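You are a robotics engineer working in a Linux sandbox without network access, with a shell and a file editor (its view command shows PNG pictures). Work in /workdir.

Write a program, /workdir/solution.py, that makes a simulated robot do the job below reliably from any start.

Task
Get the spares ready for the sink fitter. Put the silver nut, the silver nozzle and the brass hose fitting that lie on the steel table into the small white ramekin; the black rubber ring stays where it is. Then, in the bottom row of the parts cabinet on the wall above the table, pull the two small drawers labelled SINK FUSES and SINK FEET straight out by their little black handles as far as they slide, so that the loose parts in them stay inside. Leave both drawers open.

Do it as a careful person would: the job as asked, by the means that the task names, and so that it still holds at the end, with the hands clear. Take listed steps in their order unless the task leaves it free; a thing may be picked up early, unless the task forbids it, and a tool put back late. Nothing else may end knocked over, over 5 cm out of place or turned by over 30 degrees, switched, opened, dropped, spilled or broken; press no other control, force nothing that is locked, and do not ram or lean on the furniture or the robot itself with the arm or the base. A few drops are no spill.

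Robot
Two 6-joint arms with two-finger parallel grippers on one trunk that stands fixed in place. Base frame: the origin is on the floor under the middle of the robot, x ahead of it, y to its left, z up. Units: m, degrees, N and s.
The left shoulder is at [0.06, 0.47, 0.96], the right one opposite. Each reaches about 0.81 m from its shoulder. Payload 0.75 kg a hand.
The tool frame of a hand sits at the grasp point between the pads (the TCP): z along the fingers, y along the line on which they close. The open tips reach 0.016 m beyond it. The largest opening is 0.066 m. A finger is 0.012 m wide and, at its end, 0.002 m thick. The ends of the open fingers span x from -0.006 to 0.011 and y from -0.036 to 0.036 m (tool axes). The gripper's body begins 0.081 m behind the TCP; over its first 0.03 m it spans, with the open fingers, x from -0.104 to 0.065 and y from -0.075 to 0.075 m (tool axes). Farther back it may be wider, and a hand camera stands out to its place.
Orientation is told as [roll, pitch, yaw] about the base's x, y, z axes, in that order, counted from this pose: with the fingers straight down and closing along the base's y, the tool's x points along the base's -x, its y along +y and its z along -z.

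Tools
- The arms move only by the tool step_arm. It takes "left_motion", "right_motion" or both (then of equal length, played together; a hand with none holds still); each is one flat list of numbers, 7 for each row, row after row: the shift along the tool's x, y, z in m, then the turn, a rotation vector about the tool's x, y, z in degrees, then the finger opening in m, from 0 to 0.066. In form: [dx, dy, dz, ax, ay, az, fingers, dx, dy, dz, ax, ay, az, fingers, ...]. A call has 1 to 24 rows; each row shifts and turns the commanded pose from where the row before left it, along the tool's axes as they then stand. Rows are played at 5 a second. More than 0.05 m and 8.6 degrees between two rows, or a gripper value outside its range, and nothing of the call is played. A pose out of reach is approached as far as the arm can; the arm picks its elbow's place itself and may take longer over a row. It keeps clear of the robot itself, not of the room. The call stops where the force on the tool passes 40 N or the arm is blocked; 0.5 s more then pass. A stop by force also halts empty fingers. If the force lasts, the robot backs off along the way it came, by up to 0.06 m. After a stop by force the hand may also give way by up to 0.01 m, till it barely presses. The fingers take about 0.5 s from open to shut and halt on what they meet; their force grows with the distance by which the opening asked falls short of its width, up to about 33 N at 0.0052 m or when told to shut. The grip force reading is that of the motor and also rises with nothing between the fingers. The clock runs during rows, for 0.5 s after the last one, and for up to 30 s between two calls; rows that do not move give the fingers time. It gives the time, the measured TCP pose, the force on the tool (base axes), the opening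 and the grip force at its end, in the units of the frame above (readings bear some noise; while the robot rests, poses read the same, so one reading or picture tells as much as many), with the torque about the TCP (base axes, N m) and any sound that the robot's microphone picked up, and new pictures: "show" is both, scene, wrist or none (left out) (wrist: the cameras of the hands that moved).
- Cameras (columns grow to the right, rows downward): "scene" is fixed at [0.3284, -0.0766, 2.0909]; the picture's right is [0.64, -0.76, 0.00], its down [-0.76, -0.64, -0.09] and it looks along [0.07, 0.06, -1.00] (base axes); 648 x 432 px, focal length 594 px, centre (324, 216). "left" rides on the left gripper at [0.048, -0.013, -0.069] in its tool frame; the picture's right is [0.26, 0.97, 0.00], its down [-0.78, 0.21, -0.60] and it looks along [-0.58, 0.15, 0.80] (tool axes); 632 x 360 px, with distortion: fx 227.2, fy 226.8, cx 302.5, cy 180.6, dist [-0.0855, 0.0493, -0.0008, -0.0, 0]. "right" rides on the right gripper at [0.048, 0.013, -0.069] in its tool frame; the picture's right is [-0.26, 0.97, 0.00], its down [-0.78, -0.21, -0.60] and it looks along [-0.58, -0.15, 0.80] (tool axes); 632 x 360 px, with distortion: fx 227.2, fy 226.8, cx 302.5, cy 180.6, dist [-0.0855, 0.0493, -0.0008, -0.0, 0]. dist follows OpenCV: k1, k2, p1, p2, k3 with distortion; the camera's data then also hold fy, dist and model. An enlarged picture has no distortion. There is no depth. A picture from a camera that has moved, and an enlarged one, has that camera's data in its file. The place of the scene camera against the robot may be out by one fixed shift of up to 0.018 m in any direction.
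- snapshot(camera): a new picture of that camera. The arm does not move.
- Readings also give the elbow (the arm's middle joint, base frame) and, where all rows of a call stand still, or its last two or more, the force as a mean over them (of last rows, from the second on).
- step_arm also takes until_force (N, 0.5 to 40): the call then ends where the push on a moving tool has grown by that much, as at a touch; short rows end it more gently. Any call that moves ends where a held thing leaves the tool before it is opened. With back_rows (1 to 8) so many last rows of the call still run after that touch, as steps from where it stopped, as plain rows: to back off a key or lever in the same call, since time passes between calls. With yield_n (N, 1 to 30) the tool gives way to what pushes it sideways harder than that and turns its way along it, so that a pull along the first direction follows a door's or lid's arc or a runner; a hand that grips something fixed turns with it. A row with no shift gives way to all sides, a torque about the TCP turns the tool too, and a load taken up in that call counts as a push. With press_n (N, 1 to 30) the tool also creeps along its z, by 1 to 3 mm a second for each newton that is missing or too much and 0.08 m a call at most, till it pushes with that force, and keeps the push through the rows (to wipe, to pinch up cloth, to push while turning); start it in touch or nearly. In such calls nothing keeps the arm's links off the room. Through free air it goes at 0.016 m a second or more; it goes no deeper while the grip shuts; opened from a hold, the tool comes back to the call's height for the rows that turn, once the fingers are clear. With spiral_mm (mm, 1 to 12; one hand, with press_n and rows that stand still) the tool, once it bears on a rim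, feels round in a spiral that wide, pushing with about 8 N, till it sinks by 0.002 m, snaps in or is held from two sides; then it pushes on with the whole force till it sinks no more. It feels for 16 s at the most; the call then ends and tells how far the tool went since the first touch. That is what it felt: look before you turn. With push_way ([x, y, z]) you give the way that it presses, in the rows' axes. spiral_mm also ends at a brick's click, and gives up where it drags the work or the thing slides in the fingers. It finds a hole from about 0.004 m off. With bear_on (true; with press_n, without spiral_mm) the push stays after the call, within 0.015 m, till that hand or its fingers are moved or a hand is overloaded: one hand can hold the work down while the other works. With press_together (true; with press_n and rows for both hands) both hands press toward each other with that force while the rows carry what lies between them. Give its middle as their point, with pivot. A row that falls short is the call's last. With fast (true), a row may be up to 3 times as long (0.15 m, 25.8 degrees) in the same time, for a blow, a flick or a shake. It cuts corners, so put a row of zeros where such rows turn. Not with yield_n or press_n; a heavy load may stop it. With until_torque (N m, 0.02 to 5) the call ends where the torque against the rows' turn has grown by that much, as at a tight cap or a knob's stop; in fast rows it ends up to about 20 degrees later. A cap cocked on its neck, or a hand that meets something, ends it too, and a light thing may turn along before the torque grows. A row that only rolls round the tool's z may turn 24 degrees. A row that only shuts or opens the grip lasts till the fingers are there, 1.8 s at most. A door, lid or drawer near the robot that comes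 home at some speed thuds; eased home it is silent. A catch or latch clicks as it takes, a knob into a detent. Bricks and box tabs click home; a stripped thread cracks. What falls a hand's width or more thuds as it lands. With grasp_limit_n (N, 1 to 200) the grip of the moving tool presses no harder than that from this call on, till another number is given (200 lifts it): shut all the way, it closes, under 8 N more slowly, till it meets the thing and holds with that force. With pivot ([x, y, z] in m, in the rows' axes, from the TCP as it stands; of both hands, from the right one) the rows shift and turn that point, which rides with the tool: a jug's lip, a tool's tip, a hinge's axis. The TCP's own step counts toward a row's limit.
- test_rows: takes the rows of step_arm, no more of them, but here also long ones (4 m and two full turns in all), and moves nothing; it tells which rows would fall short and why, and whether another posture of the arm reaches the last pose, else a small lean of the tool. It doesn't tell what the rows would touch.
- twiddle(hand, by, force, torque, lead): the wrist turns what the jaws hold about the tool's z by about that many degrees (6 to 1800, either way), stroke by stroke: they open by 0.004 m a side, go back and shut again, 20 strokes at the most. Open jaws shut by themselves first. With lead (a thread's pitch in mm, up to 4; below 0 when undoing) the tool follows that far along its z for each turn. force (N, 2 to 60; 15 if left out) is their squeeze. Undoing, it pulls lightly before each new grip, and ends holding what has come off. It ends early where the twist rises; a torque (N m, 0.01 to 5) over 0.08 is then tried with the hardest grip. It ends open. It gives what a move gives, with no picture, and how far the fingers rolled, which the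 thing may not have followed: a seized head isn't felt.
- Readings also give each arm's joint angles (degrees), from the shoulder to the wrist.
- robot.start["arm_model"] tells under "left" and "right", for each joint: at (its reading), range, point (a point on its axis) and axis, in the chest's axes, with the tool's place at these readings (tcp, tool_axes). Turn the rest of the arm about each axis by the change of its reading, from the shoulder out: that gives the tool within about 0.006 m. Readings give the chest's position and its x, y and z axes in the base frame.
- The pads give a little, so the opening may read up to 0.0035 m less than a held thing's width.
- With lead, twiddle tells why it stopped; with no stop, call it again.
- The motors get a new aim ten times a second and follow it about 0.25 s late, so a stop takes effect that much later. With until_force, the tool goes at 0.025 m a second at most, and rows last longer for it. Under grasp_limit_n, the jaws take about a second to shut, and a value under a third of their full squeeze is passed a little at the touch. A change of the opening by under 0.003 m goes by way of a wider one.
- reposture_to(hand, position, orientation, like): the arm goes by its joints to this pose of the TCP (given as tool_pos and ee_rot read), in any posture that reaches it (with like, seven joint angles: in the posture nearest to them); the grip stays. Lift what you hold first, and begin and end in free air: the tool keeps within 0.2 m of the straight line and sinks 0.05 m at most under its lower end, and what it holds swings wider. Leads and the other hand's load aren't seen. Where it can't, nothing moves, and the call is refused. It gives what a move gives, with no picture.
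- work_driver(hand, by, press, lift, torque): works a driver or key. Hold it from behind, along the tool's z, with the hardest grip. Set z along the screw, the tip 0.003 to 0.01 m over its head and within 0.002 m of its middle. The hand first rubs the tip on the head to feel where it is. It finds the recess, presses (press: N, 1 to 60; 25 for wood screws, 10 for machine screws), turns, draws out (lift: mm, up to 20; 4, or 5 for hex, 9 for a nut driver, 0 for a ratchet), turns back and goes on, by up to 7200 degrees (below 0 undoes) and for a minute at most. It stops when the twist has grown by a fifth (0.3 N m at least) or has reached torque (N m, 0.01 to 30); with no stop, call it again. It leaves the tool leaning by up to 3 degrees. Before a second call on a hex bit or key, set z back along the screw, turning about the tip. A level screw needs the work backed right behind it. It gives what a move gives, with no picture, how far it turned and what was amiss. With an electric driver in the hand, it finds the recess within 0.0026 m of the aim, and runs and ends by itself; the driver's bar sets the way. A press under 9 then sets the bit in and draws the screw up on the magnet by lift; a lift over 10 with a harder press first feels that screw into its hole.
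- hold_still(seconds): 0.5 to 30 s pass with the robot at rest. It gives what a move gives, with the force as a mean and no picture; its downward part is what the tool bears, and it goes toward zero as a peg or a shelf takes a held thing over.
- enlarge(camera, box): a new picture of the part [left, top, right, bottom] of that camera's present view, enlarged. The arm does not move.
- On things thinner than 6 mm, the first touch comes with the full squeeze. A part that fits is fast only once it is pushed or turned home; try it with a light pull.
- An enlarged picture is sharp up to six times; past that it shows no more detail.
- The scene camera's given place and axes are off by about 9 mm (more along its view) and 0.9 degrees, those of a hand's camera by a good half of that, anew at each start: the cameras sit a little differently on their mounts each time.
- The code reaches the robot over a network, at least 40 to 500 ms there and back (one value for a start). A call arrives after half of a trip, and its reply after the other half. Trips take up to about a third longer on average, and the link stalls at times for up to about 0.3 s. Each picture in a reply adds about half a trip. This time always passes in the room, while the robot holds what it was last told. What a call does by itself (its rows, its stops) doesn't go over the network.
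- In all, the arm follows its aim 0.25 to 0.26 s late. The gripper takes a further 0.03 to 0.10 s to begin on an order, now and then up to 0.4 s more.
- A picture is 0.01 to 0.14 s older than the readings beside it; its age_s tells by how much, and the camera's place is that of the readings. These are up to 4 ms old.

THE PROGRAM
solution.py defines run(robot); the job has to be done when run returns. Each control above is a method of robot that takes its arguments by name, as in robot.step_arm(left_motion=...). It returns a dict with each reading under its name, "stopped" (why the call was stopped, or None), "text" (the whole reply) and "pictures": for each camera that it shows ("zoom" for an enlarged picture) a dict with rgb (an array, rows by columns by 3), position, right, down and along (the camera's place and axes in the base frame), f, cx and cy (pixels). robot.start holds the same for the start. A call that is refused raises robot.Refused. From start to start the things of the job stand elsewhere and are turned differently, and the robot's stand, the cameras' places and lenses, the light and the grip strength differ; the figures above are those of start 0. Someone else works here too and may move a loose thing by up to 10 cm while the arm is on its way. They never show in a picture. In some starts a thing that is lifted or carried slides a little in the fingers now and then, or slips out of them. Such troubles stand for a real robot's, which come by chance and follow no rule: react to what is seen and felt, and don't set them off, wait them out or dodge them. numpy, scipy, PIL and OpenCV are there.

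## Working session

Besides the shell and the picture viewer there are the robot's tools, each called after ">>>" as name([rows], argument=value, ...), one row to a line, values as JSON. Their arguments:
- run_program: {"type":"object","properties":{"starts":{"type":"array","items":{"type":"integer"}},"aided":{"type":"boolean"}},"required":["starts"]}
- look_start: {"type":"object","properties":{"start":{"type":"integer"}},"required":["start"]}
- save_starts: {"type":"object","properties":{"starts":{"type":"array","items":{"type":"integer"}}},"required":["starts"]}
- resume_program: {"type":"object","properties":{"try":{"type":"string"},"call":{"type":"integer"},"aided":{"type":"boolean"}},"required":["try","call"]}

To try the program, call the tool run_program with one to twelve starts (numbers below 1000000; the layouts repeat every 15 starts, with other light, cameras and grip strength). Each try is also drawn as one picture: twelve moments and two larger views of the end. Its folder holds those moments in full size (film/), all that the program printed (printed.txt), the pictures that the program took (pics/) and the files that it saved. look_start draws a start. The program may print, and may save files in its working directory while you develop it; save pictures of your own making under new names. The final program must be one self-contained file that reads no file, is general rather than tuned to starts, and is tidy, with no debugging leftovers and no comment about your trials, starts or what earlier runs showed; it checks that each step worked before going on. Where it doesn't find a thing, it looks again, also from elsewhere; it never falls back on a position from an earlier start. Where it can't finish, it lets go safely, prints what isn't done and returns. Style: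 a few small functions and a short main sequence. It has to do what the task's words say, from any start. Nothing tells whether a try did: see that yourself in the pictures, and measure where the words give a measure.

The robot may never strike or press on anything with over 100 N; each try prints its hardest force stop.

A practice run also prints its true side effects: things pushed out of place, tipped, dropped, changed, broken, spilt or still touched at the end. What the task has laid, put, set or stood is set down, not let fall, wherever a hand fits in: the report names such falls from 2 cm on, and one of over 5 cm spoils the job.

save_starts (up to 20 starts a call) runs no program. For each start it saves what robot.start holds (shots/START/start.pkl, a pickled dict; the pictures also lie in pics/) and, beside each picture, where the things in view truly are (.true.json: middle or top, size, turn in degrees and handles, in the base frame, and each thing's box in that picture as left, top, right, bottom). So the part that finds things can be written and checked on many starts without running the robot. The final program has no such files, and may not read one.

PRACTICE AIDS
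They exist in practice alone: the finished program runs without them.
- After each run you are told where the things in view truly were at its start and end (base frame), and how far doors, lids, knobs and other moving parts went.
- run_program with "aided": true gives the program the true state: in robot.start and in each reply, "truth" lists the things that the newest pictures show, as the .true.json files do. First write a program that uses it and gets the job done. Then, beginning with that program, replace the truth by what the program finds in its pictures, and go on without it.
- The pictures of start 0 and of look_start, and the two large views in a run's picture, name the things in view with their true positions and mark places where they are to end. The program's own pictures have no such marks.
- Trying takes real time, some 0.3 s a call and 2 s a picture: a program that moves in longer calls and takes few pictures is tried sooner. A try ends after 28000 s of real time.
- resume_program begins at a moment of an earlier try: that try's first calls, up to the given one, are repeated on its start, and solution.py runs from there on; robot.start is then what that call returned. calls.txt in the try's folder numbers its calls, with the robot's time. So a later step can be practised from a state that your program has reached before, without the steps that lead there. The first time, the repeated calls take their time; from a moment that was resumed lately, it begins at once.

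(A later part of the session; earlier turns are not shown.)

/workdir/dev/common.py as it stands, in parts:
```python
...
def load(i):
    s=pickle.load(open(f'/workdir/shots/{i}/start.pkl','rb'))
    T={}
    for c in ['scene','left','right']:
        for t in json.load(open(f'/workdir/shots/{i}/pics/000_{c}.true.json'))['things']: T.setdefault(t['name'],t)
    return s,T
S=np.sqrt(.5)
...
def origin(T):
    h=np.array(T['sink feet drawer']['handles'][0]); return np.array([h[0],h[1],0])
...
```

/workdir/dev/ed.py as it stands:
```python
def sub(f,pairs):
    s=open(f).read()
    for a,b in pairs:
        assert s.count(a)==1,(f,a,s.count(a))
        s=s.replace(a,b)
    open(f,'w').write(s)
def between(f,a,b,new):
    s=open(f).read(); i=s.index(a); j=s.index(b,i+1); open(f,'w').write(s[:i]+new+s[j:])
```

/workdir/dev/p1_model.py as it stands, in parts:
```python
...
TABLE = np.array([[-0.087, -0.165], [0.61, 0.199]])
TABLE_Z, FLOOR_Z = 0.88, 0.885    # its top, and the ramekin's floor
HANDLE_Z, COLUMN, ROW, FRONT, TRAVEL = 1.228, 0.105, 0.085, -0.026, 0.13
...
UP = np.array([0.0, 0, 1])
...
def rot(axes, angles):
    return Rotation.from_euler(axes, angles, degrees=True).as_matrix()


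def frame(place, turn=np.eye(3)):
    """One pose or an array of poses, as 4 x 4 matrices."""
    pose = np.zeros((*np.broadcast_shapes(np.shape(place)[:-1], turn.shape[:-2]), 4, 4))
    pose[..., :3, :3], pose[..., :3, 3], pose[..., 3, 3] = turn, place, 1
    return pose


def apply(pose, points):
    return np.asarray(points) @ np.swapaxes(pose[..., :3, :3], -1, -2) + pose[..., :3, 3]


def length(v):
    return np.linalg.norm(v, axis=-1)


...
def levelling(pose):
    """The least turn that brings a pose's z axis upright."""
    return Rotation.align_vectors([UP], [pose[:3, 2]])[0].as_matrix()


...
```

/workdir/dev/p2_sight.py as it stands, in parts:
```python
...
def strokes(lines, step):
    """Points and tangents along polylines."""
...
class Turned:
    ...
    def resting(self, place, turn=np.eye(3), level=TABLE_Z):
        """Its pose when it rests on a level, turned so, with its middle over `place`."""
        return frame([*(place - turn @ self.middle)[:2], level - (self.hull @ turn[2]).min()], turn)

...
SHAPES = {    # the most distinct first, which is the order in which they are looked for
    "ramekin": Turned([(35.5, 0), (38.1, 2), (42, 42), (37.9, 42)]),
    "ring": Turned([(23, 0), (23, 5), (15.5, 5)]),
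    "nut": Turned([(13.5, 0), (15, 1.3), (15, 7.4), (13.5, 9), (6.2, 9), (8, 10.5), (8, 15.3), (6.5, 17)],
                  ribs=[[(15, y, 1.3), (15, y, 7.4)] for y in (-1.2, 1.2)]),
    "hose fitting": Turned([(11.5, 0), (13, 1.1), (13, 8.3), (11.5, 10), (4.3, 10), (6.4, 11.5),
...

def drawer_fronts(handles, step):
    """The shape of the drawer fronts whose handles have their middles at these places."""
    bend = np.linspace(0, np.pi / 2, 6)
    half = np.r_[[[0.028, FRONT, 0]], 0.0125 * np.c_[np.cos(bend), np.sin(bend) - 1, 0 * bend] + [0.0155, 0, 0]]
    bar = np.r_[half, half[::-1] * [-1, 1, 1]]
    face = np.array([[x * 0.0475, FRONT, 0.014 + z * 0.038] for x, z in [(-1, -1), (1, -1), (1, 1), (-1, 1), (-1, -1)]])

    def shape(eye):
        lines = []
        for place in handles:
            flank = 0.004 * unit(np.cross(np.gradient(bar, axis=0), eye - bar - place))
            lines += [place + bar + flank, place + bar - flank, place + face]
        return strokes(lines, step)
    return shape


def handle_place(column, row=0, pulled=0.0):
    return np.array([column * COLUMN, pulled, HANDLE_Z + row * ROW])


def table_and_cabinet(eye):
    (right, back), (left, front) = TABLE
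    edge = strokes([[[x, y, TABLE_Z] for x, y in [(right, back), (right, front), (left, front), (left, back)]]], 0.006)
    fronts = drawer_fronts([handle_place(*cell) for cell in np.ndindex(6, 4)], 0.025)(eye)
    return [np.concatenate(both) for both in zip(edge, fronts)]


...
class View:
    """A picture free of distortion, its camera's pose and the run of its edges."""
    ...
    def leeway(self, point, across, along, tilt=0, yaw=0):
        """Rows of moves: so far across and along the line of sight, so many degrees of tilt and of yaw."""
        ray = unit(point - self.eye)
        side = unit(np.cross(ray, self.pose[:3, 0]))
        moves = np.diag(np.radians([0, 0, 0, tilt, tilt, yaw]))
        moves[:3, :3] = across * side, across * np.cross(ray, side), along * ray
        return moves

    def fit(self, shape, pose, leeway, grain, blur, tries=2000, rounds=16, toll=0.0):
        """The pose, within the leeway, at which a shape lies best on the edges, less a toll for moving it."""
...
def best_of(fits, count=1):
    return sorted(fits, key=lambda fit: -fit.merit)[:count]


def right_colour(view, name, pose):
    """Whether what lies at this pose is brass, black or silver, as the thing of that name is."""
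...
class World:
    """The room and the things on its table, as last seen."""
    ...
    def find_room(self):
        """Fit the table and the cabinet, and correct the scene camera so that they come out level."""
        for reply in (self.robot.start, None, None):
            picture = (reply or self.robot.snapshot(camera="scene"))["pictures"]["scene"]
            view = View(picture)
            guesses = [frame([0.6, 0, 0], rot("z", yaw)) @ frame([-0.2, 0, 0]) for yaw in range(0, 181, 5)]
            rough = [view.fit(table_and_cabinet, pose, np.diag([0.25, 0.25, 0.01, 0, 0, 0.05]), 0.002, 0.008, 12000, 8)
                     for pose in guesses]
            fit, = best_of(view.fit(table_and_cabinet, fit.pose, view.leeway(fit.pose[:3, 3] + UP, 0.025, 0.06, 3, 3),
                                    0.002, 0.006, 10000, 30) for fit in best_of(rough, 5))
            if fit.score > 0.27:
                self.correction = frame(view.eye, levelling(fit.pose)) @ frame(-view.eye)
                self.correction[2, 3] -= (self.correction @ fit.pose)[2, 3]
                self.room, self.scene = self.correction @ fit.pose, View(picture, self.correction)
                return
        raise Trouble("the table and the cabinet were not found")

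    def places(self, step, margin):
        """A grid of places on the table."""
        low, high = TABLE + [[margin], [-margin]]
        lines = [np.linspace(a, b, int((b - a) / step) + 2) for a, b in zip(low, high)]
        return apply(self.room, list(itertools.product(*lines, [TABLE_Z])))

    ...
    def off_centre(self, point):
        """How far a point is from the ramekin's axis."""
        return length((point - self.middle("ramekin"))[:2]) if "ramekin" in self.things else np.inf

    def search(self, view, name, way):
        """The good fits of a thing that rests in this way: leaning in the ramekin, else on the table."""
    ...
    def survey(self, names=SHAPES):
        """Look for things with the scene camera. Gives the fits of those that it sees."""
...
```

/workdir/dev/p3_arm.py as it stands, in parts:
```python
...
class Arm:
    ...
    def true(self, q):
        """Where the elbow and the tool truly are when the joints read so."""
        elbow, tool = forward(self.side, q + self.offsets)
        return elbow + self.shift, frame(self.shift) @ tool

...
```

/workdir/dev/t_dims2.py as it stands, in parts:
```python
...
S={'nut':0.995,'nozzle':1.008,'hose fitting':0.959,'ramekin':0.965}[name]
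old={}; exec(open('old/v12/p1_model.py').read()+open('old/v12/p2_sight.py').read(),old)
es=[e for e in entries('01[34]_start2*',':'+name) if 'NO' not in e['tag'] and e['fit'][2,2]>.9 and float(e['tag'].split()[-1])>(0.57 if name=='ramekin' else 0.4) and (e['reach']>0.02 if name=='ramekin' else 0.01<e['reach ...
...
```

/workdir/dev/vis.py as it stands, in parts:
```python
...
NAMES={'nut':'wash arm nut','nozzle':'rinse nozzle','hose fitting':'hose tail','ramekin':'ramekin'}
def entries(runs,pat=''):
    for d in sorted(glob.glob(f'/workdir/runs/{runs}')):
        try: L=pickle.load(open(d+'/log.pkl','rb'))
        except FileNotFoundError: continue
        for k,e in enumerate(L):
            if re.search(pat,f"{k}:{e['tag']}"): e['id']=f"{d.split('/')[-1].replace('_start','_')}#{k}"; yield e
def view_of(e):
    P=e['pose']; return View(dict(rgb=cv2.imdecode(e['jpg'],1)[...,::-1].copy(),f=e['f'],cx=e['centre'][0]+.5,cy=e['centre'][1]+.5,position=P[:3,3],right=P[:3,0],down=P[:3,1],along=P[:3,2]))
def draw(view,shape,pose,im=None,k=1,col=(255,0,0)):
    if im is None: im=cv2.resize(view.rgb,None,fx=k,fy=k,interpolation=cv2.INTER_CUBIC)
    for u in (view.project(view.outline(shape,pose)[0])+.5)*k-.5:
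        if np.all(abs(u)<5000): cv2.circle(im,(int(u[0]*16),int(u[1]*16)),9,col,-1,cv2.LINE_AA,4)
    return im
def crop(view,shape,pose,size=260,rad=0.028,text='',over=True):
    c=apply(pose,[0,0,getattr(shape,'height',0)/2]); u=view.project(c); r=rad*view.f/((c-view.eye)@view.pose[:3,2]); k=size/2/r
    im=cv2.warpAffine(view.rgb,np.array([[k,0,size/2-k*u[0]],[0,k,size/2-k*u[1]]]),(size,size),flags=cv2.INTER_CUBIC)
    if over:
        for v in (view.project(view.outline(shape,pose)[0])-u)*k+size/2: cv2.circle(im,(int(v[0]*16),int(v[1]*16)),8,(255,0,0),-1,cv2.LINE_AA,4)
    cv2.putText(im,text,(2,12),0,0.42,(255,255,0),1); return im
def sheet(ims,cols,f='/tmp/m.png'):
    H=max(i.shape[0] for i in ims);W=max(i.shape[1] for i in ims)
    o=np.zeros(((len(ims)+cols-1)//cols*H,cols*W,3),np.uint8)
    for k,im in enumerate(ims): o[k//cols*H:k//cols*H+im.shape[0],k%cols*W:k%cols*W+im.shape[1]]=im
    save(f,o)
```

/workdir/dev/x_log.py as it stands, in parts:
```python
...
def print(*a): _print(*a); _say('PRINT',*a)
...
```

>>> save_starts(starts=[320,321,322,323,324,325,326,327,328,329,330,331,332,333,334,335,336,337,338,339])

```text
shots/320: start.pkl, pics/000_scene.true.json, pics/000_right.true.json, pics/000_left.true.json
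shots/321: start.pkl, pics/000_scene.true.json, pics/000_right.true.json, pics/000_left.true.json
shots/322: start.pkl, pics/000_scene.true.json, pics/000_right.true.json, pics/000_left.true.json
shots/323: start.pkl, pics/000_scene.true.json, pics/000_right.true.json, pics/000_left.true.json
shots/324: start.pkl, pics/000_scene.true.json, pics/000_right.true.json, pics/000_left.true.json
shots/325: start.pkl, pics/000_scene.true.json, pics/000_right.true.json, pics/000_left.true.json
shots/326: start.pkl, pics/000_scene.true.json, pics/000_right.true.json, pics/000_left.true.json
shots/327: start.pkl, pics/000_scene.true.json, pics/000_right.true.json, pics/000_left.true.json
shots/328: start.pkl, pics/000_scene.true.json, pics/000_right.true.json, pics/000_left.true.json
shots/329: start.pkl, pics/000_scene.true.json, pics/000_right.true.json, pics/000_left.true.json
shots/330: start.pkl, pics/000_scene.true.json, pics/000_right.true.json, pics/000_left.true.json
shots/331: start.pkl, pics/000_scene.true.json, pics/000_right.true.json, pics/000_left.true.json
shots/332: start.pkl, pics/000_scene.true.json, pics/000_right.true.json, pics/000_left.true.json
shots/333: start.pkl, pics/000_scene.true.json, pics/000_right.true.json, pics/000_left.true.json
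shots/334: start.pkl, pics/000_scene.true.json, pics/000_right.true.json, pics/000_left.true.json
shots/335: start.pkl, pics/000_scene.true.json, pics/000_right.true.json, pics/000_left.true.json
shots/336: start.pkl, pics/000_scene.true.json, pics/000_right.true.json, pics/000_left.true.json
shots/337: start.pkl, pics/000_scene.true.json, pics/000_right.true.json, pics/000_left.true.json
shots/338: start.pkl, pics/000_scene.true.json, pics/000_right.true.json, pics/000_left.true.json
shots/339: start.pkl, pics/000_scene.true.json, pics/000_right.true.json, pics/000_left.true.json
```

>>> save_starts(starts=[340,341,342,343,344,345,346,347,348,349,350,351,352,353,354,355,356,357,358,359])

```text
shots/340: start.pkl, pics/000_scene.true.json, pics/000_right.true.json, pics/000_left.true.json
shots/341: start.pkl, pics/000_scene.true.json, pics/000_right.true.json, pics/000_left.true.json
shots/342: start.pkl, pics/000_scene.true.json, pics/000_right.true.json, pics/000_left.true.json
shots/343: start.pkl, pics/000_scene.true.json, pics/000_right.true.json, pics/000_left.true.json
shots/344: start.pkl, pics/000_scene.true.json, pics/000_right.true.json, pics/000_left.true.json
shots/345: start.pkl, pics/000_scene.true.json, pics/000_right.true.json, pics/000_left.true.json
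shots/346: start.pkl, pics/000_scene.true.json, pics/000_right.true.json, pics/000_left.true.json
shots/347: start.pkl, pics/000_scene.true.json, pics/000_right.true.json, pics/000_left.true.json
shots/348: start.pkl, pics/000_scene.true.json, pics/000_right.true.json, pics/000_left.true.json
shots/349: start.pkl, pics/000_scene.true.json, pics/000_right.true.json, pics/000_left.true.json
shots/350: start.pkl, pics/000_scene.true.json, pics/000_right.true.json, pics/000_left.true.json
shots/351: start.pkl, pics/000_scene.true.json, pics/000_right.true.json, pics/000_left.true.json
shots/352: start.pkl, pics/000_scene.true.json, pics/000_right.true.json, pics/000_left.true.json
shots/353: start.pkl, pics/000_scene.true.json, pics/000_right.true.json, pics/000_left.true.json
shots/354: start.pkl, pics/000_scene.true.json, pics/000_right.true.json, pics/000_left.true.json
shots/355: start.pkl, pics/000_scene.true.json, pics/000_right.true.json, pics/000_left.true.json
shots/356: start.pkl, pics/000_scene.true.json, pics/000_right.true.json, pics/000_left.true.json
shots/357: start.pkl, pics/000_scene.true.json, pics/000_right.true.json, pics/000_left.true.json
shots/358: start.pkl, pics/000_scene.true.json, pics/000_right.true.json, pics/000_left.true.json
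shots/359: start.pkl, pics/000_scene.true.json, pics/000_right.true.json, pics/000_left.true.json
```

```bash
cd /workdir/dev; export OMP_NUM_THREADS=1 OPENBLAS_NUM_THREADS=1; cat > t_room3.py <<'E'
import sys; sys.path.insert(0,'/workdir/dev')
from vis import *
import json,os
class R: pass
ids=sorted(int(d) for d in os.listdir('/workdir/shots'))
try: C=pickle.load(open('/tmp/rooms.pkl','rb'))
except FileNotFoundError: C={}
for i in ids:
    if i not in C:
        s,T=load(i); r=R(); r.start=s; w=World(r); C[i]=np.linalg.inv(w.correction)@w.room
pickle.dump(C,open('/tmp/rooms.pkl','wb'))
def errs(i,p,T,pose):
    v=View(p); cor=frame(v.eye,levelling(pose))@frame(-v.eye); cor[2,3]-=(cor@pose)[2,3]; room=cor@pose; v=View(p,cor); E=[]
    for t_ in json.load(open(f'/workdir/shots/{i}/pics/000_scene.true.json'))['things']:
        if t_['name'] in NAMES.values() and 'box' in t_:
            b=t_['box']; u=np.array([b[0]+b[2],b[1]+b[3]])/2-.5
            d=v.pose[:3,:3]@np.r_[(u-v.centre)/v.f,1]; E.append((v.eye+d*(t_['centre'][2]-v.eye[2])/d[2]-t_['centre'])[:2])
    return np.r_[np.median(E,0),(room[:3,3]-origin(T))[:2]]*1000
def mk(es,cs):
    (right, back), (left, front) = TABLE
    edge = strokes([[[x, y, TABLE_Z] for x, y in [(right, back), (right, front), (left, front), (left, back)]]], es or 1)
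    cab=drawer_fronts([handle_place(*cell) for cell in np.ndindex(6, 4)], cs)
    return (lambda eye:[np.concatenate(b) for b in zip(edge,cab(eye))]) if es else cab
V={'old':None,'cab':(0,0.012),'both':(0.012,0.012),'cab+both':'two'}
out={k:[] for k in V}
for i in ids:
    s,T=load(i); p=s['pictures']['scene']; v=View(p)
    for k,a in V.items():
        pose=C[i]
        if a=='two':
            pose=v.fit(table_and_cabinet,cabpose,v.leeway(pose[:3,3]+UP,0.004,0.01,0.4,0.4),0.002,0.002,2000,12).pose
        elif a: pose=v.fit(mk(*a),pose,v.leeway(pose[:3,3]+UP,0.008,0.03,2.5,1.5),0.001,0.003,3000,24).pose
        if k=='cab': cabpose=pose
        out[k].append(errs(i,p,T,pose))
for k,E in out.items():
    E=np.array(E); a=length(E[:,:2]); d=length(E[:,:2]-E[:,2:])
    print(k,'mean',E.mean(0).round(1),'parts rms',np.sqrt((a**2).mean()).round(1),'worst',[(ids[j],int(a[j])) for j in np.argsort(-a)[:7]],'diff rms',np.sqrt((d**2).mean()).round(1),[(ids[j],int(d[j])) for j in np.argsort(-d)[:7]])
E
time python3 t_room3.py
```

```text
Traceback (most recent call last):
  File "/workdir/dev/t_room3.py", line 34, in <module>
    out[k].append(errs(i,p,T,pose))
                  ~~~~^^^^^^^^^^^^
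  File "/workdir/dev/t_room3.py", line 13, in errs
    v=View(p); cor=frame(v.eye,levelling(pose))@frame(-v.eye); cor[2,3]-=(cor@pose)[2,3]; room=cor@pose; v=View(p,cor); E=[]
                               ~~~~~~~~~^^^^^^
  File "/workdir/dev/p1_model.py", line 96, in levelling
    return Rotation.align_vectors([UP], [pose[:3, 2]])[0].as_matrix()
                                         ~~~~^^^^^^^
TypeError: tuple indices must be integers or slices, not tuple

real	5m0.346s
user	6m59.998s
sys	0m31.755s
```

```bash
cd /workdir/dev; export OMP_NUM_THREADS=1 OPENBLAS_NUM_THREADS=1; python3 - <<'E'
import pickle
C=pickle.load(open('/tmp/rooms.pkl','rb')); print(len(C), sum(isinstance(v,tuple) for v in C.values()))
pickle.dump({k:v for k,v in C.items() if not isinstance(v,tuple)},open('/tmp/rooms.pkl','wb'))
E
time python3 t_room3.py
```

```text
88 20
old mean [ 0.2 -2.   0.3 -2.1] parts rms 16.3 worst [(309, 85), (280, 47), (321, 37), (18, 30), (319, 26), (357, 22), (12, 21)] diff rms 2.7 [(280, 17), (16, 9), (6, 4), (18, 4), (309, 3), (351, 3), (341, 3)]
cab mean [ 1.2 -3.2  1.1 -2.8] parts rms 16.3 worst [(309, 88), (321, 53), (319, 28), (18, 28), (11, 21), (339, 21), (322, 20)] diff rms 2.8 [(321, 17), (309, 12), (18, 4), (6, 3), (306, 3), (11, 3), (5, 3)]
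both mean [ 0.2 -1.8  0.4 -1.9] parts rms 14.5 worst [(309, 75), (18, 29), (321, 27), (319, 26), (322, 20), (12, 20), (311, 19)] diff rms 1.6 [(6, 4), (18, 4), (351, 3), (306, 3), (341, 2), (325, 2), (307, 2)]
cab+both mean [-0.2 -1.6  0.1 -1.9] parts rms 15.3 worst [(309, 81), (321, 43), (18, 28), (319, 26), (357, 21), (12, 20), (322, 19)] diff rms 2.1 [(321, 9), (309, 8), (6, 4), (18, 4), (351, 3), (341, 3), (306, 2)]
real	1m48.119s
user	2m32.989s
sys	0m10.649s
```

```bash
cd /workdir/dev; export OMP_NUM_THREADS=1 OPENBLAS_NUM_THREADS=1; python3 t_room2.py 309 321 319; cat > /tmp/a.py <<'E'
import sys; sys.path.insert(0,'/workdir/dev')
from vis import *
class R: pass
ims=[]
for i in (309,321):
    s,T=load(i); r=R(); r.start=s; w=World(r); print(s['pictures']['scene']['position'], s['pictures']['scene']['along'], s['pictures']['scene']['f'],origin(T))
    im=draw(w.scene,table_and_cabinet,w.room,k=1.5)
    ims.append(im)
sheet(ims,2)
E
python3 /tmp/a.py
```

```text
309 score [0.41, 0.41, 0.41, 0.33, 0.26] room err [-77.  46.] yaw 44.7 tilt [ 3. -2.] dz 13 parts corrected [-73.  45.] raw [-14.   1.]
321 score [0.42, 0.41, 0.4, 0.33, 0.25] room err [ -7. -38.] yaw 45.6 tilt [1.2 0.6] dz 20 parts corrected [ -5. -37.] raw [ 24. -22.]
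319 score [0.75, 0.75, 0.75, 0.26, 0.24] room err [  8. -26.] yaw 44.8 tilt [0.4 1. ] dz 18 parts corrected [  7. -26.] raw [15.  3.]
[ 0.4137 -0.2909  2.0469] [-0.0006  0.2587 -0.966 ] 593.5 [ 0.548 -0.226  0.   ]
[0.7033 0.0473 2.0212] [-0.3579 -0.0101 -0.9337] 563.7 [ 0.548 -0.226  0.   ]
```

View /tmp/m.png

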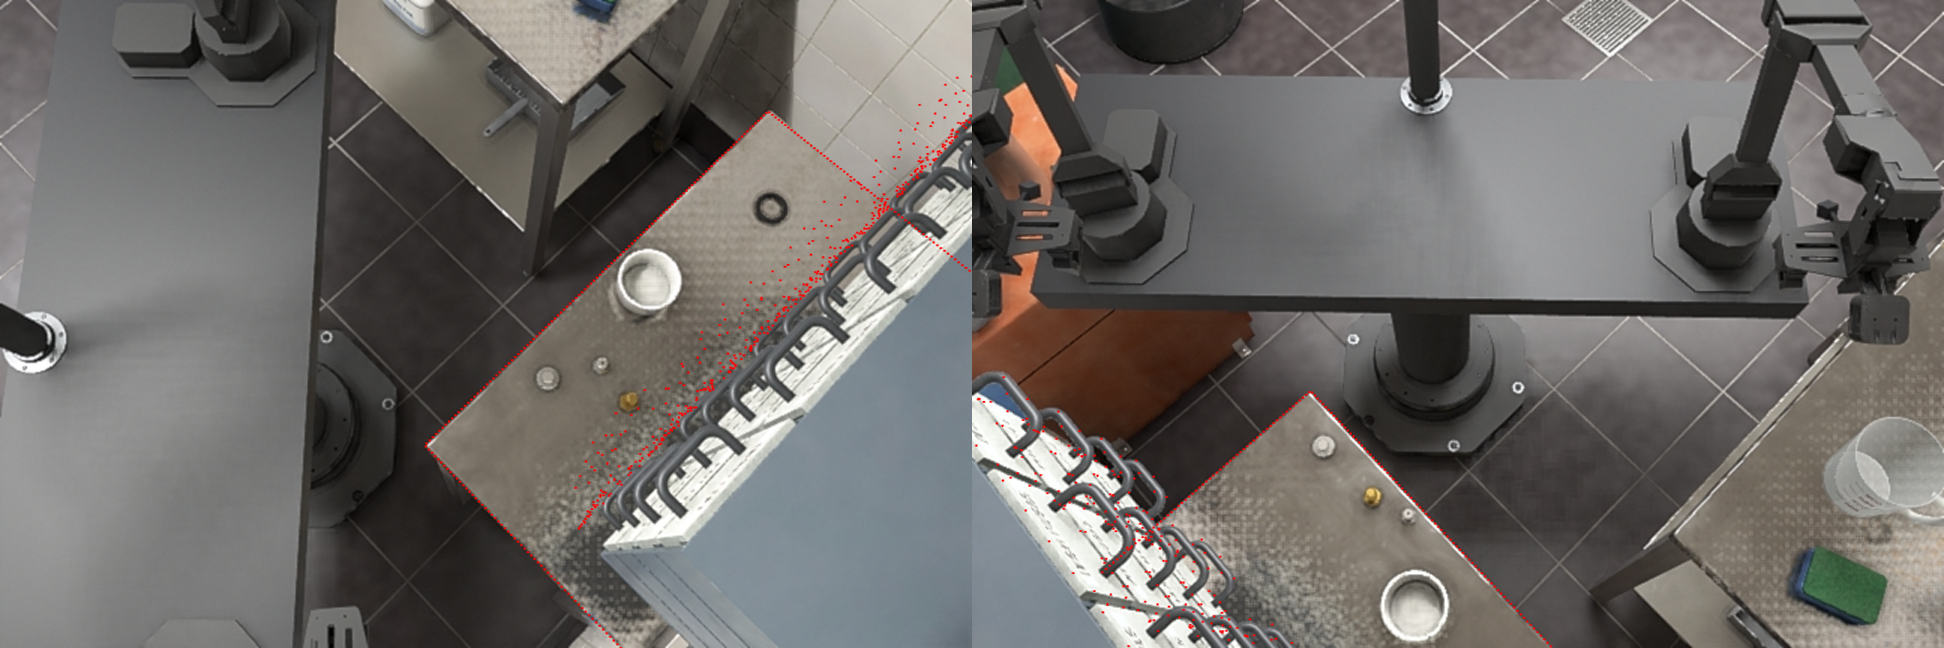

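```bash
cd /workdir; cat dev/t_plate.py; cd dev; python3 - <<'E'
import cv2,numpy as np,pickle
ims=[]
for i in range(300,340):
    s=pickle.load(open(f'/workdir/shots/{i}/start.pkl','rb')); im=cv2.resize(s['pictures']['scene']['rgb'][...,::-1],None,fx=0.38,fy=0.38,interpolation=cv2.INTER_AREA); cv2.putText(im,str(i),(2,12),0,0.45,(0,255,255),1); ims.append(im)
cv2.imwrite('/tmp/m.png',np.vstack([np.hstack(ims[k:k+8]) for k in range(0,40,8)]))
E
```

```text
import sys,os; sys.path.insert(0,'/workdir/dev')
from vis import *
class R: pass
if not os.path.exists('/tmp/rooms.pkl'):
    D={}
    for i in range(20):
        s,T=load(i); r=R(); r.start=s; w=World(r); D[i]=(w.correction,w.room)
    pickle.dump(D,open('/tmp/rooms.pkl','wb'))
D=pickle.load(open('/tmp/rooms.pkl','rb'))
x0,x1,y1,z=map(float,sys.argv[1:5]); E=[]
plate=lambda eye: strokes([[[x0,-y1,z],[x1,-y1,z],[x1,y1,z],[x0,y1,z]]],0.004)
for i in range(20):
    s,T=load(i); C,room=D[i]; v=View(s['pictures']['scene'],C)
    f=v.fit(plate,np.eye(4),np.diag([.05,.05,0,0,0,.03]),0.002,0.004,10000)
    new=np.linalg.inv(f.pose)@room; mid=[0.15,0.05,0]; true=apply(frame(origin(T),RC),mid)
    e0,e1=apply(room,mid)-true,apply(new,mid)-true; E.append(e1)
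    print(i,f"{f.score:.2f}",np.round(e0[:2]*1000),np.round(e1[:2]*1000),'yaw',round(np.degrees(np.arctan2(room[1,0],room[0,0]))-45,1),round(np.degrees(np.arctan2(new[1,0],new[0,0]))-45,1),'eye',np.round(v.eye,2))
print(np.mean(E,0)*1000,np.std(E,0)*1000)
```

View /tmp/m.png

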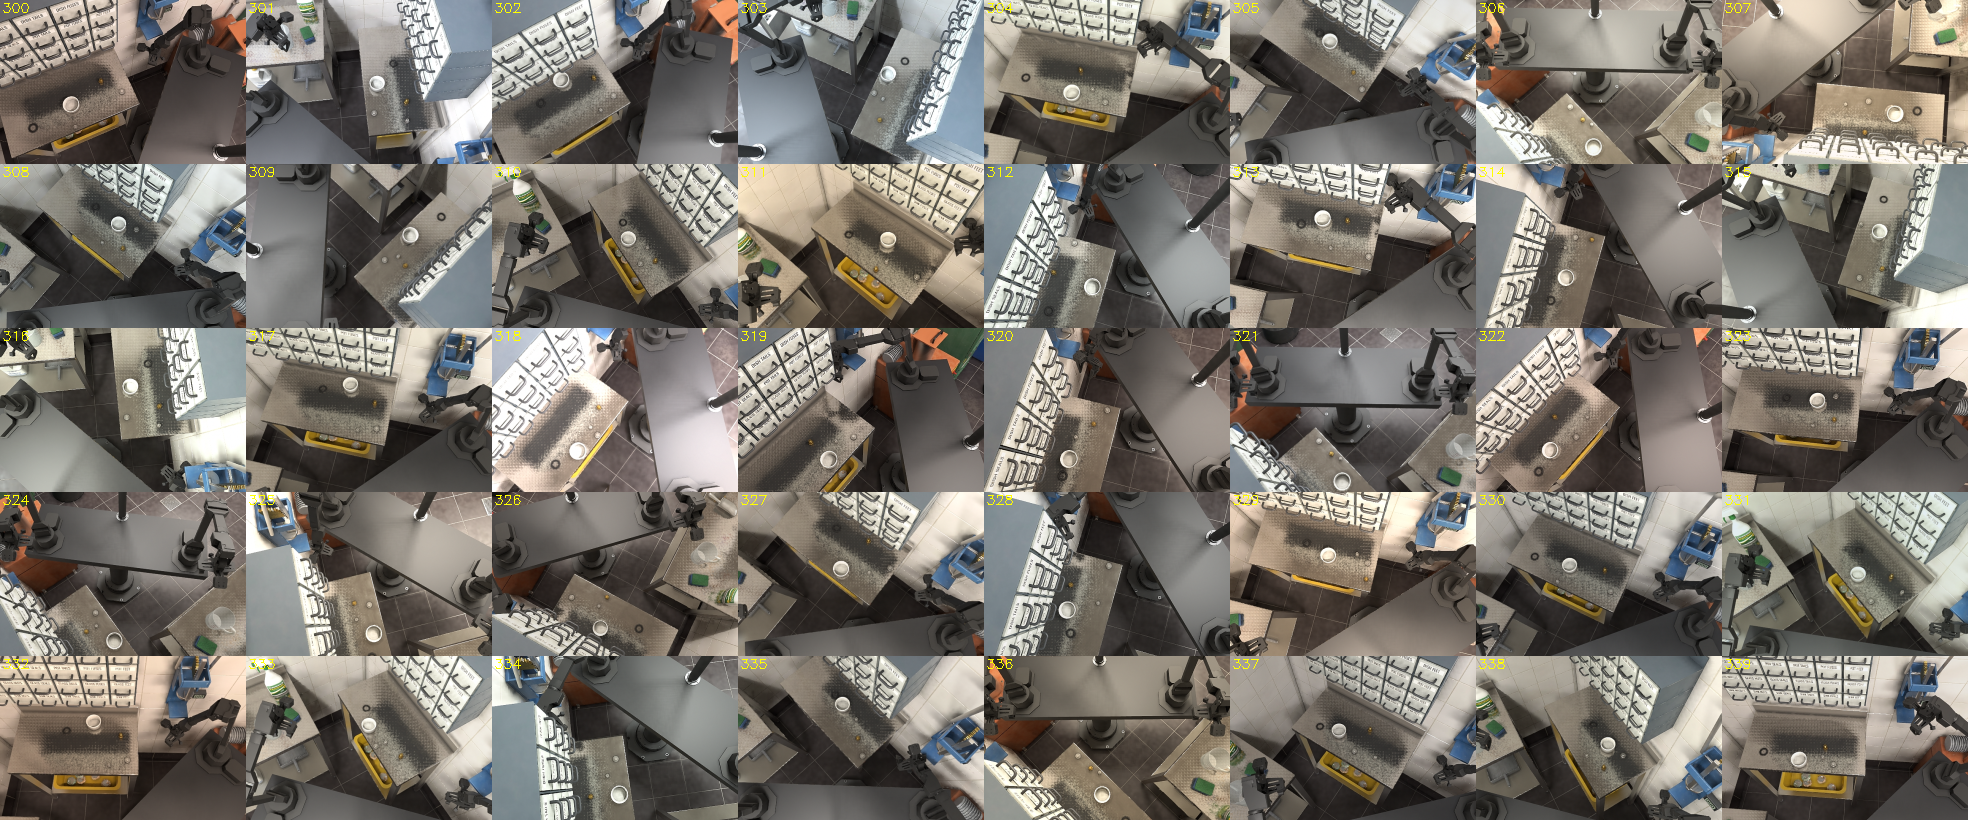

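```bash
cd /workdir/dev; export OMP_NUM_THREADS=1 OPENBLAS_NUM_THREADS=1; cat > t_room4.py <<'E'
import sys; sys.path.insert(0,'/workdir/dev')
from vis import *
import json,os
ids=sorted(int(d) for d in os.listdir('/workdir/shots'))
def errs(i,p,T,pose):
    v=View(p); cor=frame(v.eye,levelling(pose))@frame(-v.eye); cor[2,3]-=(cor@pose)[2,3]; room=cor@pose; v=View(p,cor); E=[]
    for t_ in json.load(open(f'/workdir/shots/{i}/pics/000_scene.true.json'))['things']:
        if t_['name'] in NAMES.values() and 'box' in t_:
            b=t_['box']; u=np.array([b[0]+b[2],b[1]+b[3]])/2-.5
            d=v.pose[:3,:3]@np.r_[(u-v.centre)/v.f,1]; E.append((v.eye+d*(t_['centre'][2]-v.eye[2])/d[2]-t_['centre'])[:2])
    return np.r_[np.median(E,0),(room[:3,3]-origin(T))[:2]]*1000
def mk(es,cs,faces=True):
    (right, back), (left, front) = TABLE
    edge = strokes([[[x, y, TABLE_Z] for x, y in [(right, back), (right, front), (left, front), (left, back)]]], es or 1)
    cab=drawer_fronts([handle_place(*cell) for cell in np.ndindex(6, 4)], cs)
    def f(eye):
        p,t=cab(eye)
        if faces==False: k=p[:,1]>FRONT+1e-4; k&=abs((p[:,2]-HANDLE_Z+.02)%ROW-.02)<0.006; p,t=p[k],t[k]
        return [np.concatenate(b) for b in zip(edge,(p,t))]
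    return f
try: C=pickle.load(open('/tmp/rough.pkl','rb'))
except FileNotFoundError: C={}
for i in ids:
    if i not in C:
        view=View(load(i)[0]['pictures']['scene'])
        guesses = [frame([0.6, 0, 0], rot("z", yaw)) @ frame([-0.2, 0, 0]) for yaw in range(0, 181, 5)]
        C[i]=[tuple(f) for f in best_of([view.fit(table_and_cabinet, pose, np.diag([0.25, 0.25, 0.01, 0, 0, 0.05]), 0.002, 0.008, 12000, 8) for pose in guesses],5)]
        pickle.dump(C,open('/tmp/rough.pkl','wb'))
V=eval(sys.argv[1])
for k,(shape,toll,tilt,grain) in V.items():
    E=[];S=[];t=time.time(); agree=[]
    for i in ids:
        s,T=load(i); p=s['pictures']['scene']; v=View(p)
        F=best_of((v.fit(shape,f[2],v.leeway(f[2][:3,3]+UP,0.025,0.06,tilt,3),grain,0.006,10000,30,toll) for f in C[i][:3]),3)
        E.append(errs(i,p,T,F[0].pose)); S.append(F[0].score); agree.append(sum(f.score>F[0].score-0.03 for f in F))
    E=np.array(E); a=length(E[:,:2]); d=length(E[:,:2]-E[:,2:])
    print(k,f"{(time.time()-t)/len(ids):.1f}s",'rms',np.sqrt((a**2).mean()).round(1),'worst',[(ids[j],int(a[j])) for j in np.argsort(-a)[:6]],'diff',[(ids[j],int(d[j])) for j in np.argsort(-d)[:4]],'low',[(ids[j],round(float(S[j]),2)) for j in np.argsort(S)[:6]],'alone',[ids[j] for j in range(len(ids)) if agree[j]<2],flush=True)
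E
timeout 570 python3 t_room4.py "{'handles':(mk(0.008,0.012,False),0.05,3,0.002)}"
```

```text
handles 0.3s rms 12.2 worst [(18, 29), (319, 26), (321, 25), (12, 21), (16, 20), (357, 20)] diff [(16, 9), (6, 4), (18, 3), (351, 3)] low [(321, 0.45), (309, 0.47), (306, 0.48), (325, 0.53), (324, 0.54), (336, 0.55)] alone []
```

```bash
cd /workdir/dev; export OMP_NUM_THREADS=1 OPENBLAS_NUM_THREADS=1; timeout 570 python3 t_room4.py "{'both':(mk(0.012,0.012),0.05,3,0.002),'both.1':(mk(0.012,0.012),0.1,3,0.002),'both g1':(mk(0.012,0.012),0.05,3,0.001),'handles12':(mk(0.012,0.012,False),0.05,3,0.002),'handles12 g1':(mk(0.012,0.012,False),0.05,3,0.001),'old toll':(table_and_cabinet,0.1,3,0.002)}"
```

```text
both 0.8s rms 14.5 worst [(309, 72), (18, 28), (321, 25), (319, 25), (12, 20), (311, 20)] diff [(6, 4), (18, 3), (351, 3), (306, 3)] low [(309, 0.27), (321, 0.27), (306, 0.3), (354, 0.34), (315, 0.34), (303, 0.36)] alone []
both.1 0.8s rms 13.5 worst [(309, 50), (18, 29), (321, 25), (319, 23), (357, 22), (12, 21)] diff [(6, 4), (351, 4), (18, 3), (336, 3)] low [(309, 0.17), (321, 0.26), (306, 0.3), (354, 0.34), (315, 0.34), (303, 0.36)] alone [308, 321, 331, 354]
both g1 1.3s rms 14.3 worst [(309, 73), (18, 28), (321, 26), (319, 26), (12, 20), (311, 20)] diff [(6, 4), (351, 3), (18, 3), (306, 2)] low [(309, 0.26), (321, 0.29), (306, 0.33), (354, 0.38), (315, 0.4), (325, 0.4)] alone [309]
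handles12 0.7s rms 12.3 worst [(18, 27), (319, 26), (321, 25), (12, 20), (357, 20), (322, 19)] diff [(16, 8), (6, 5), (351, 4), (18, 3)] low [(321, 0.41), (309, 0.43), (306, 0.44), (336, 0.5), (325, 0.5), (324, 0.5)] alone []
handles12 g1 0.6s rms 12.0 worst [(18, 27), (319, 26), (321, 25), (12, 20), (322, 20), (311, 19)] diff [(6, 4), (351, 3), (18, 3), (341, 3)] low [(321, 0.41), (306, 0.45), (309, 0.45), (325, 0.51), (336, 0.52), (334, 0.52)] alone []
old toll 0.7s rms 12.2 worst [(18, 29), (321, 28), (319, 23), (357, 23), (12, 21), (311, 19)] diff [(6, 4), (351, 4), (18, 4), (321, 2)] low [(321, 0.44), (306, 0.45), (309, 0.48), (324, 0.5), (354, 0.51), (325, 0.51)] alone [0, 16]
```

```bash
cd /workdir/dev; export OMP_NUM_THREADS=1 OPENBLAS_NUM_THREADS=1; mkdir -p old/v15; cp p?_*.py old/v15/; python3 - <<'E'
from ed import *
sub('p2_sight.py',[
('def drawer_fronts(handles, step):\n    """The shape of the drawer fronts whose handles have their middles at these places."""',
 'def drawer_fronts(handles, step, faces=True):\n    """The shape of the drawer fronts, or of their handles alone, that have their middles at these places."""'),
('lines += [place + bar + flank, place + bar - flank, place + face]','lines += [place + bar + flank, place + bar - flank] + [place + face] * faces'),
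('(left, back)]]], 0.006)','(left, back)]]], 0.012)'),
('np.ndindex(6, 4)], 0.025)(eye)','np.ndindex(6, 4)], 0.012, faces=False)(eye)'),
('0.002, 0.006, 10000, 30) for fit in best_of(rough, 5))','0.001, 0.006, 10000, 30, toll=0.05) for fit in best_of(rough, 5))'),
])
E
cat > /tmp/b.py <<'E'
import sys; sys.path.insert(0,'/workdir/dev')
from vis import *
E=list(entries('019_start273','survey'))
w=World.__new__(World); w.things={}; w.stowed={}; w.pulled={}; w.backdrop=None
e=E[0]; v=view_of(e); w.room=e['room']; w.scene=v; w.table_view=lambda:v; w.survey()
e=E[-1]; v=view_of(e); v.backdrop=w.backdrop; T=e['truth']['hose tail']; print(T)
sh=SHAPES['hose fitting']; c=np.array(T['centre'])+[0.006,0.003,0]; ims=[]
for tilt in (90,97,104):
    F=best_of((v.fit(sh,sh.resting(c,rot('ZYZ',[yaw,tilt,roll])),np.c_[0.01*np.eye(3)[:2],np.zeros((2,3))],0.0005,0.001,500,4) for yaw in range(0,360,15) for roll in (30,)),2)
    for f in F:
        g=v.fit(sh,f.pose,v.leeway(f.pose[:3,3],0.002,0.01,3,13),0.0005,0.0005,500,8)
        print(tilt,round(f.score,2),round(g.score,2),right_colour(v,'hose fitting',g.pose),np.degrees(np.arccos(g.pose[2,2])).round(),w.off_centre(apply(g.pose,sh.middle)).round(3))
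        ims.append(crop(v,sh,g.pose,text=f'{tilt} {g.score:.2f}'))
sheet(ims,6)
for way in ('fallen',): print([(round(f.score,2),apply(f.pose,sh.middle).round(3)) for f in w.search(v,'hose fitting',way)])
E
python3 /tmp/b.py; (python3 t_room2.py $(ls ../shots) > /tmp/room_all.txt 2>&1 &)
```

```text
{'name': 'hose tail', 'centre': [0.531, 0.036, 0.891], 'size': [0.026, 0.026, 0.038], 'yaw': 155.0, 'tilt': 104, 'foot_top_z': [0.873, 0.909]}
90 0.21 0.3 False 93.0 0.13
90 0.2 0.29 False 93.0 0.129
97 0.24 0.3 True 100.0 0.127
97 0.2 0.29 True 97.0 0.129
104 0.23 0.32 True 102.0 0.126
104 0.2 0.31 True 102.0 0.127
[]
```

View /tmp/m.png

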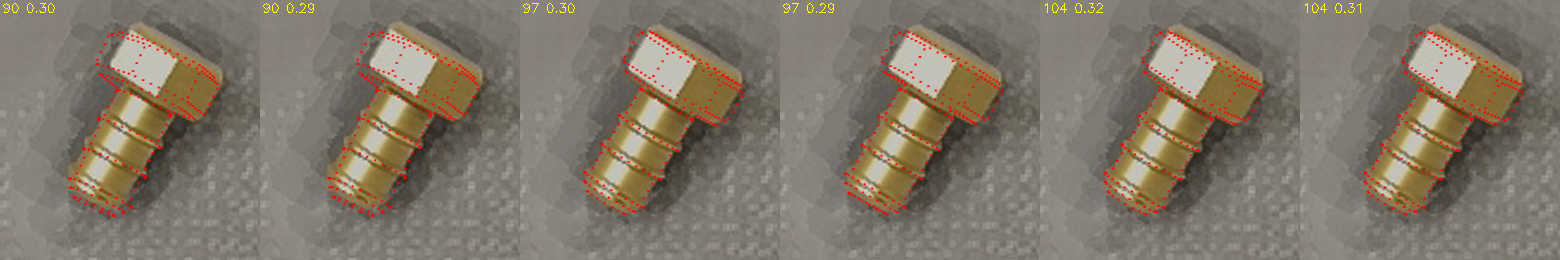

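```bash
cd /workdir/dev; grep -h 'settle' ../runs/01[6-9]*/trace.txt | awk '{for(i=1;i<=NF;i++) if($i=="settle") print $(i+1)}' | sort | uniq -c; grep -H 'settle False' ../runs/01[6-9]*/trace.txt | sed -E 's/  */ /g; s/..\/runs\///' | cut -c1-170 | head -30; grep -h 'pause' ../runs/019*/trace.txt | sed -E 's/.*moved \[//; s/\]//' | python3 -c "
import sys,numpy as np
A=np.array([[float(x) for x in l.split()] for l in sys.stdin]); n=np.linalg.norm(A,axis=1); print(len(A),A.mean(0).round(2),np.percentile(n,[50,90,99,100]).round(1))"; grep -h 'fingers 0.0000' ../runs/019*/trace.txt | sed -E 's/.*moved \[//; s/\].*//' | python3 -c "
import sys,numpy as np
A=np.array([[float(x) for x in l.split()] for l in sys.stdin]); n=np.linalg.norm(A,axis=1); print(len(A),A.mean(0).round(2),np.percentile(n,[50,90,99,100]).round(1))"; grep -H -A3 'put_in_ramekin' ../runs/019*/trace.txt >/dev/null; for d in ../runs/019*; do echo $d $(grep -E 'find#.* ramekin' $d/trace.txt | sed -E 's/.* (r[0-9]+) score ([0-9.]+).*/\1:\2/'); done
```

```text
      8 False
    700 True
017_start243/trace.txt:[105 186.2] settle False calls 4 miss [ 2. -0.8 3.6] deg 0.2 lead [-0.8 1. -0.7] F [3.2, -5.9, 7.2] w 0.0463 bend 38
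019_start273/trace.txt:[104 188.4] settle False calls 4 miss [-0. -0.5 3.5] deg 0.4 lead [ 1.6 -2.1 4.1] F [-20.8, 21.5, -3.9] w 0.0457 bend 41
019_start273/trace.txt:[110 196.2] settle False calls 4 miss [ 0.1 -0.2 -4.1] deg 0.6 lead [ 1.7 -0.8 27.6] F [25.2, -25.1, 0.2] w 0.0457 bend 42
019_start280/trace.txt:[ 41 72.9] settle False calls 4 miss [2.3 0.5 8.1] deg 2.2 lead [-10.4 -2.9 -33.4] F [-3.0, 6.9, 30.7] w 0.0452 bend 49
019_start280/trace.txt:[ 47 79.8] settle False calls 4 miss [ 2.7 4.8 34.6] deg 3.0 lead [0. 0. 0.] F [-1.2, -0.3, -0.2] w 0.0458 bend 46
019_start280/trace.txt:[ 53 87.8] settle False calls 4 miss [ 8.1 -3.3 38.1] deg 3.2 lead [0. 0. 0.] F [-8.2, 8.9, -2.2] w 0.0454 bend 47
019_start280/trace.txt:[ 59 95.1] settle False calls 4 miss [ 8.7 -9.1 35.6] deg 5.4 lead [0. 0. 0.] F [-7.2, 7.7, -2.6] w 0.046 bend 52
019_start280/trace.txt:[ 65 102.6] settle False calls 4 miss [ 2.8 -2.6 31.7] deg 3.4 lead [0. 0. 0.] F [-6.0, 6.0, -1.6] w 0.0457 bend 51
156 [0.08 0.02 0.18] [0.9 1.9 2.5 2.7]
34 [0.36 0.33 0.07] [ 1.1  1.7  8.3 11. ]
../runs/019_start271 r20:0.44 r60:0.32 r20:0.66 r20:0.40 r60:0.28 r20:0.71 r60:0.44 r20:0.77
../runs/019_start273 r20:0.34 r60:0.22 r20:0.79
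../runs/019_start274 r20:0.42 r60:0.42 r20:0.75 r20:0.67 r20:0.49 r60:0.44 r20:0.72
../runs/019_start276 r20:0.72 r60:0.82 r20:0.74 r20:0.73 r60:0.23 r20:0.67
../runs/019_start278 r20:0.57 r60:0.26 r20:0.80 r20:0.65
../runs/019_start280 r20:0.23 r60:0.35 r20:0.21 r60:0.45 r20:0.79 r20:0.49 r60:0.46 r20:0.22 r60:0.32 r20:0.23 r60:0.27 r20:0.80
../runs/019_start282 r20:0.40 r60:0.32 r20:0.33 r60:0.55 r20:0.77 r20:0.19 r60:0.53 r20:0.10 r60:0.18 r20:0.79 r20:0.57 r60:0.47 r20:0.77
../runs/019_start284 r20:0.78 r60:0.76 r20:0.69
```

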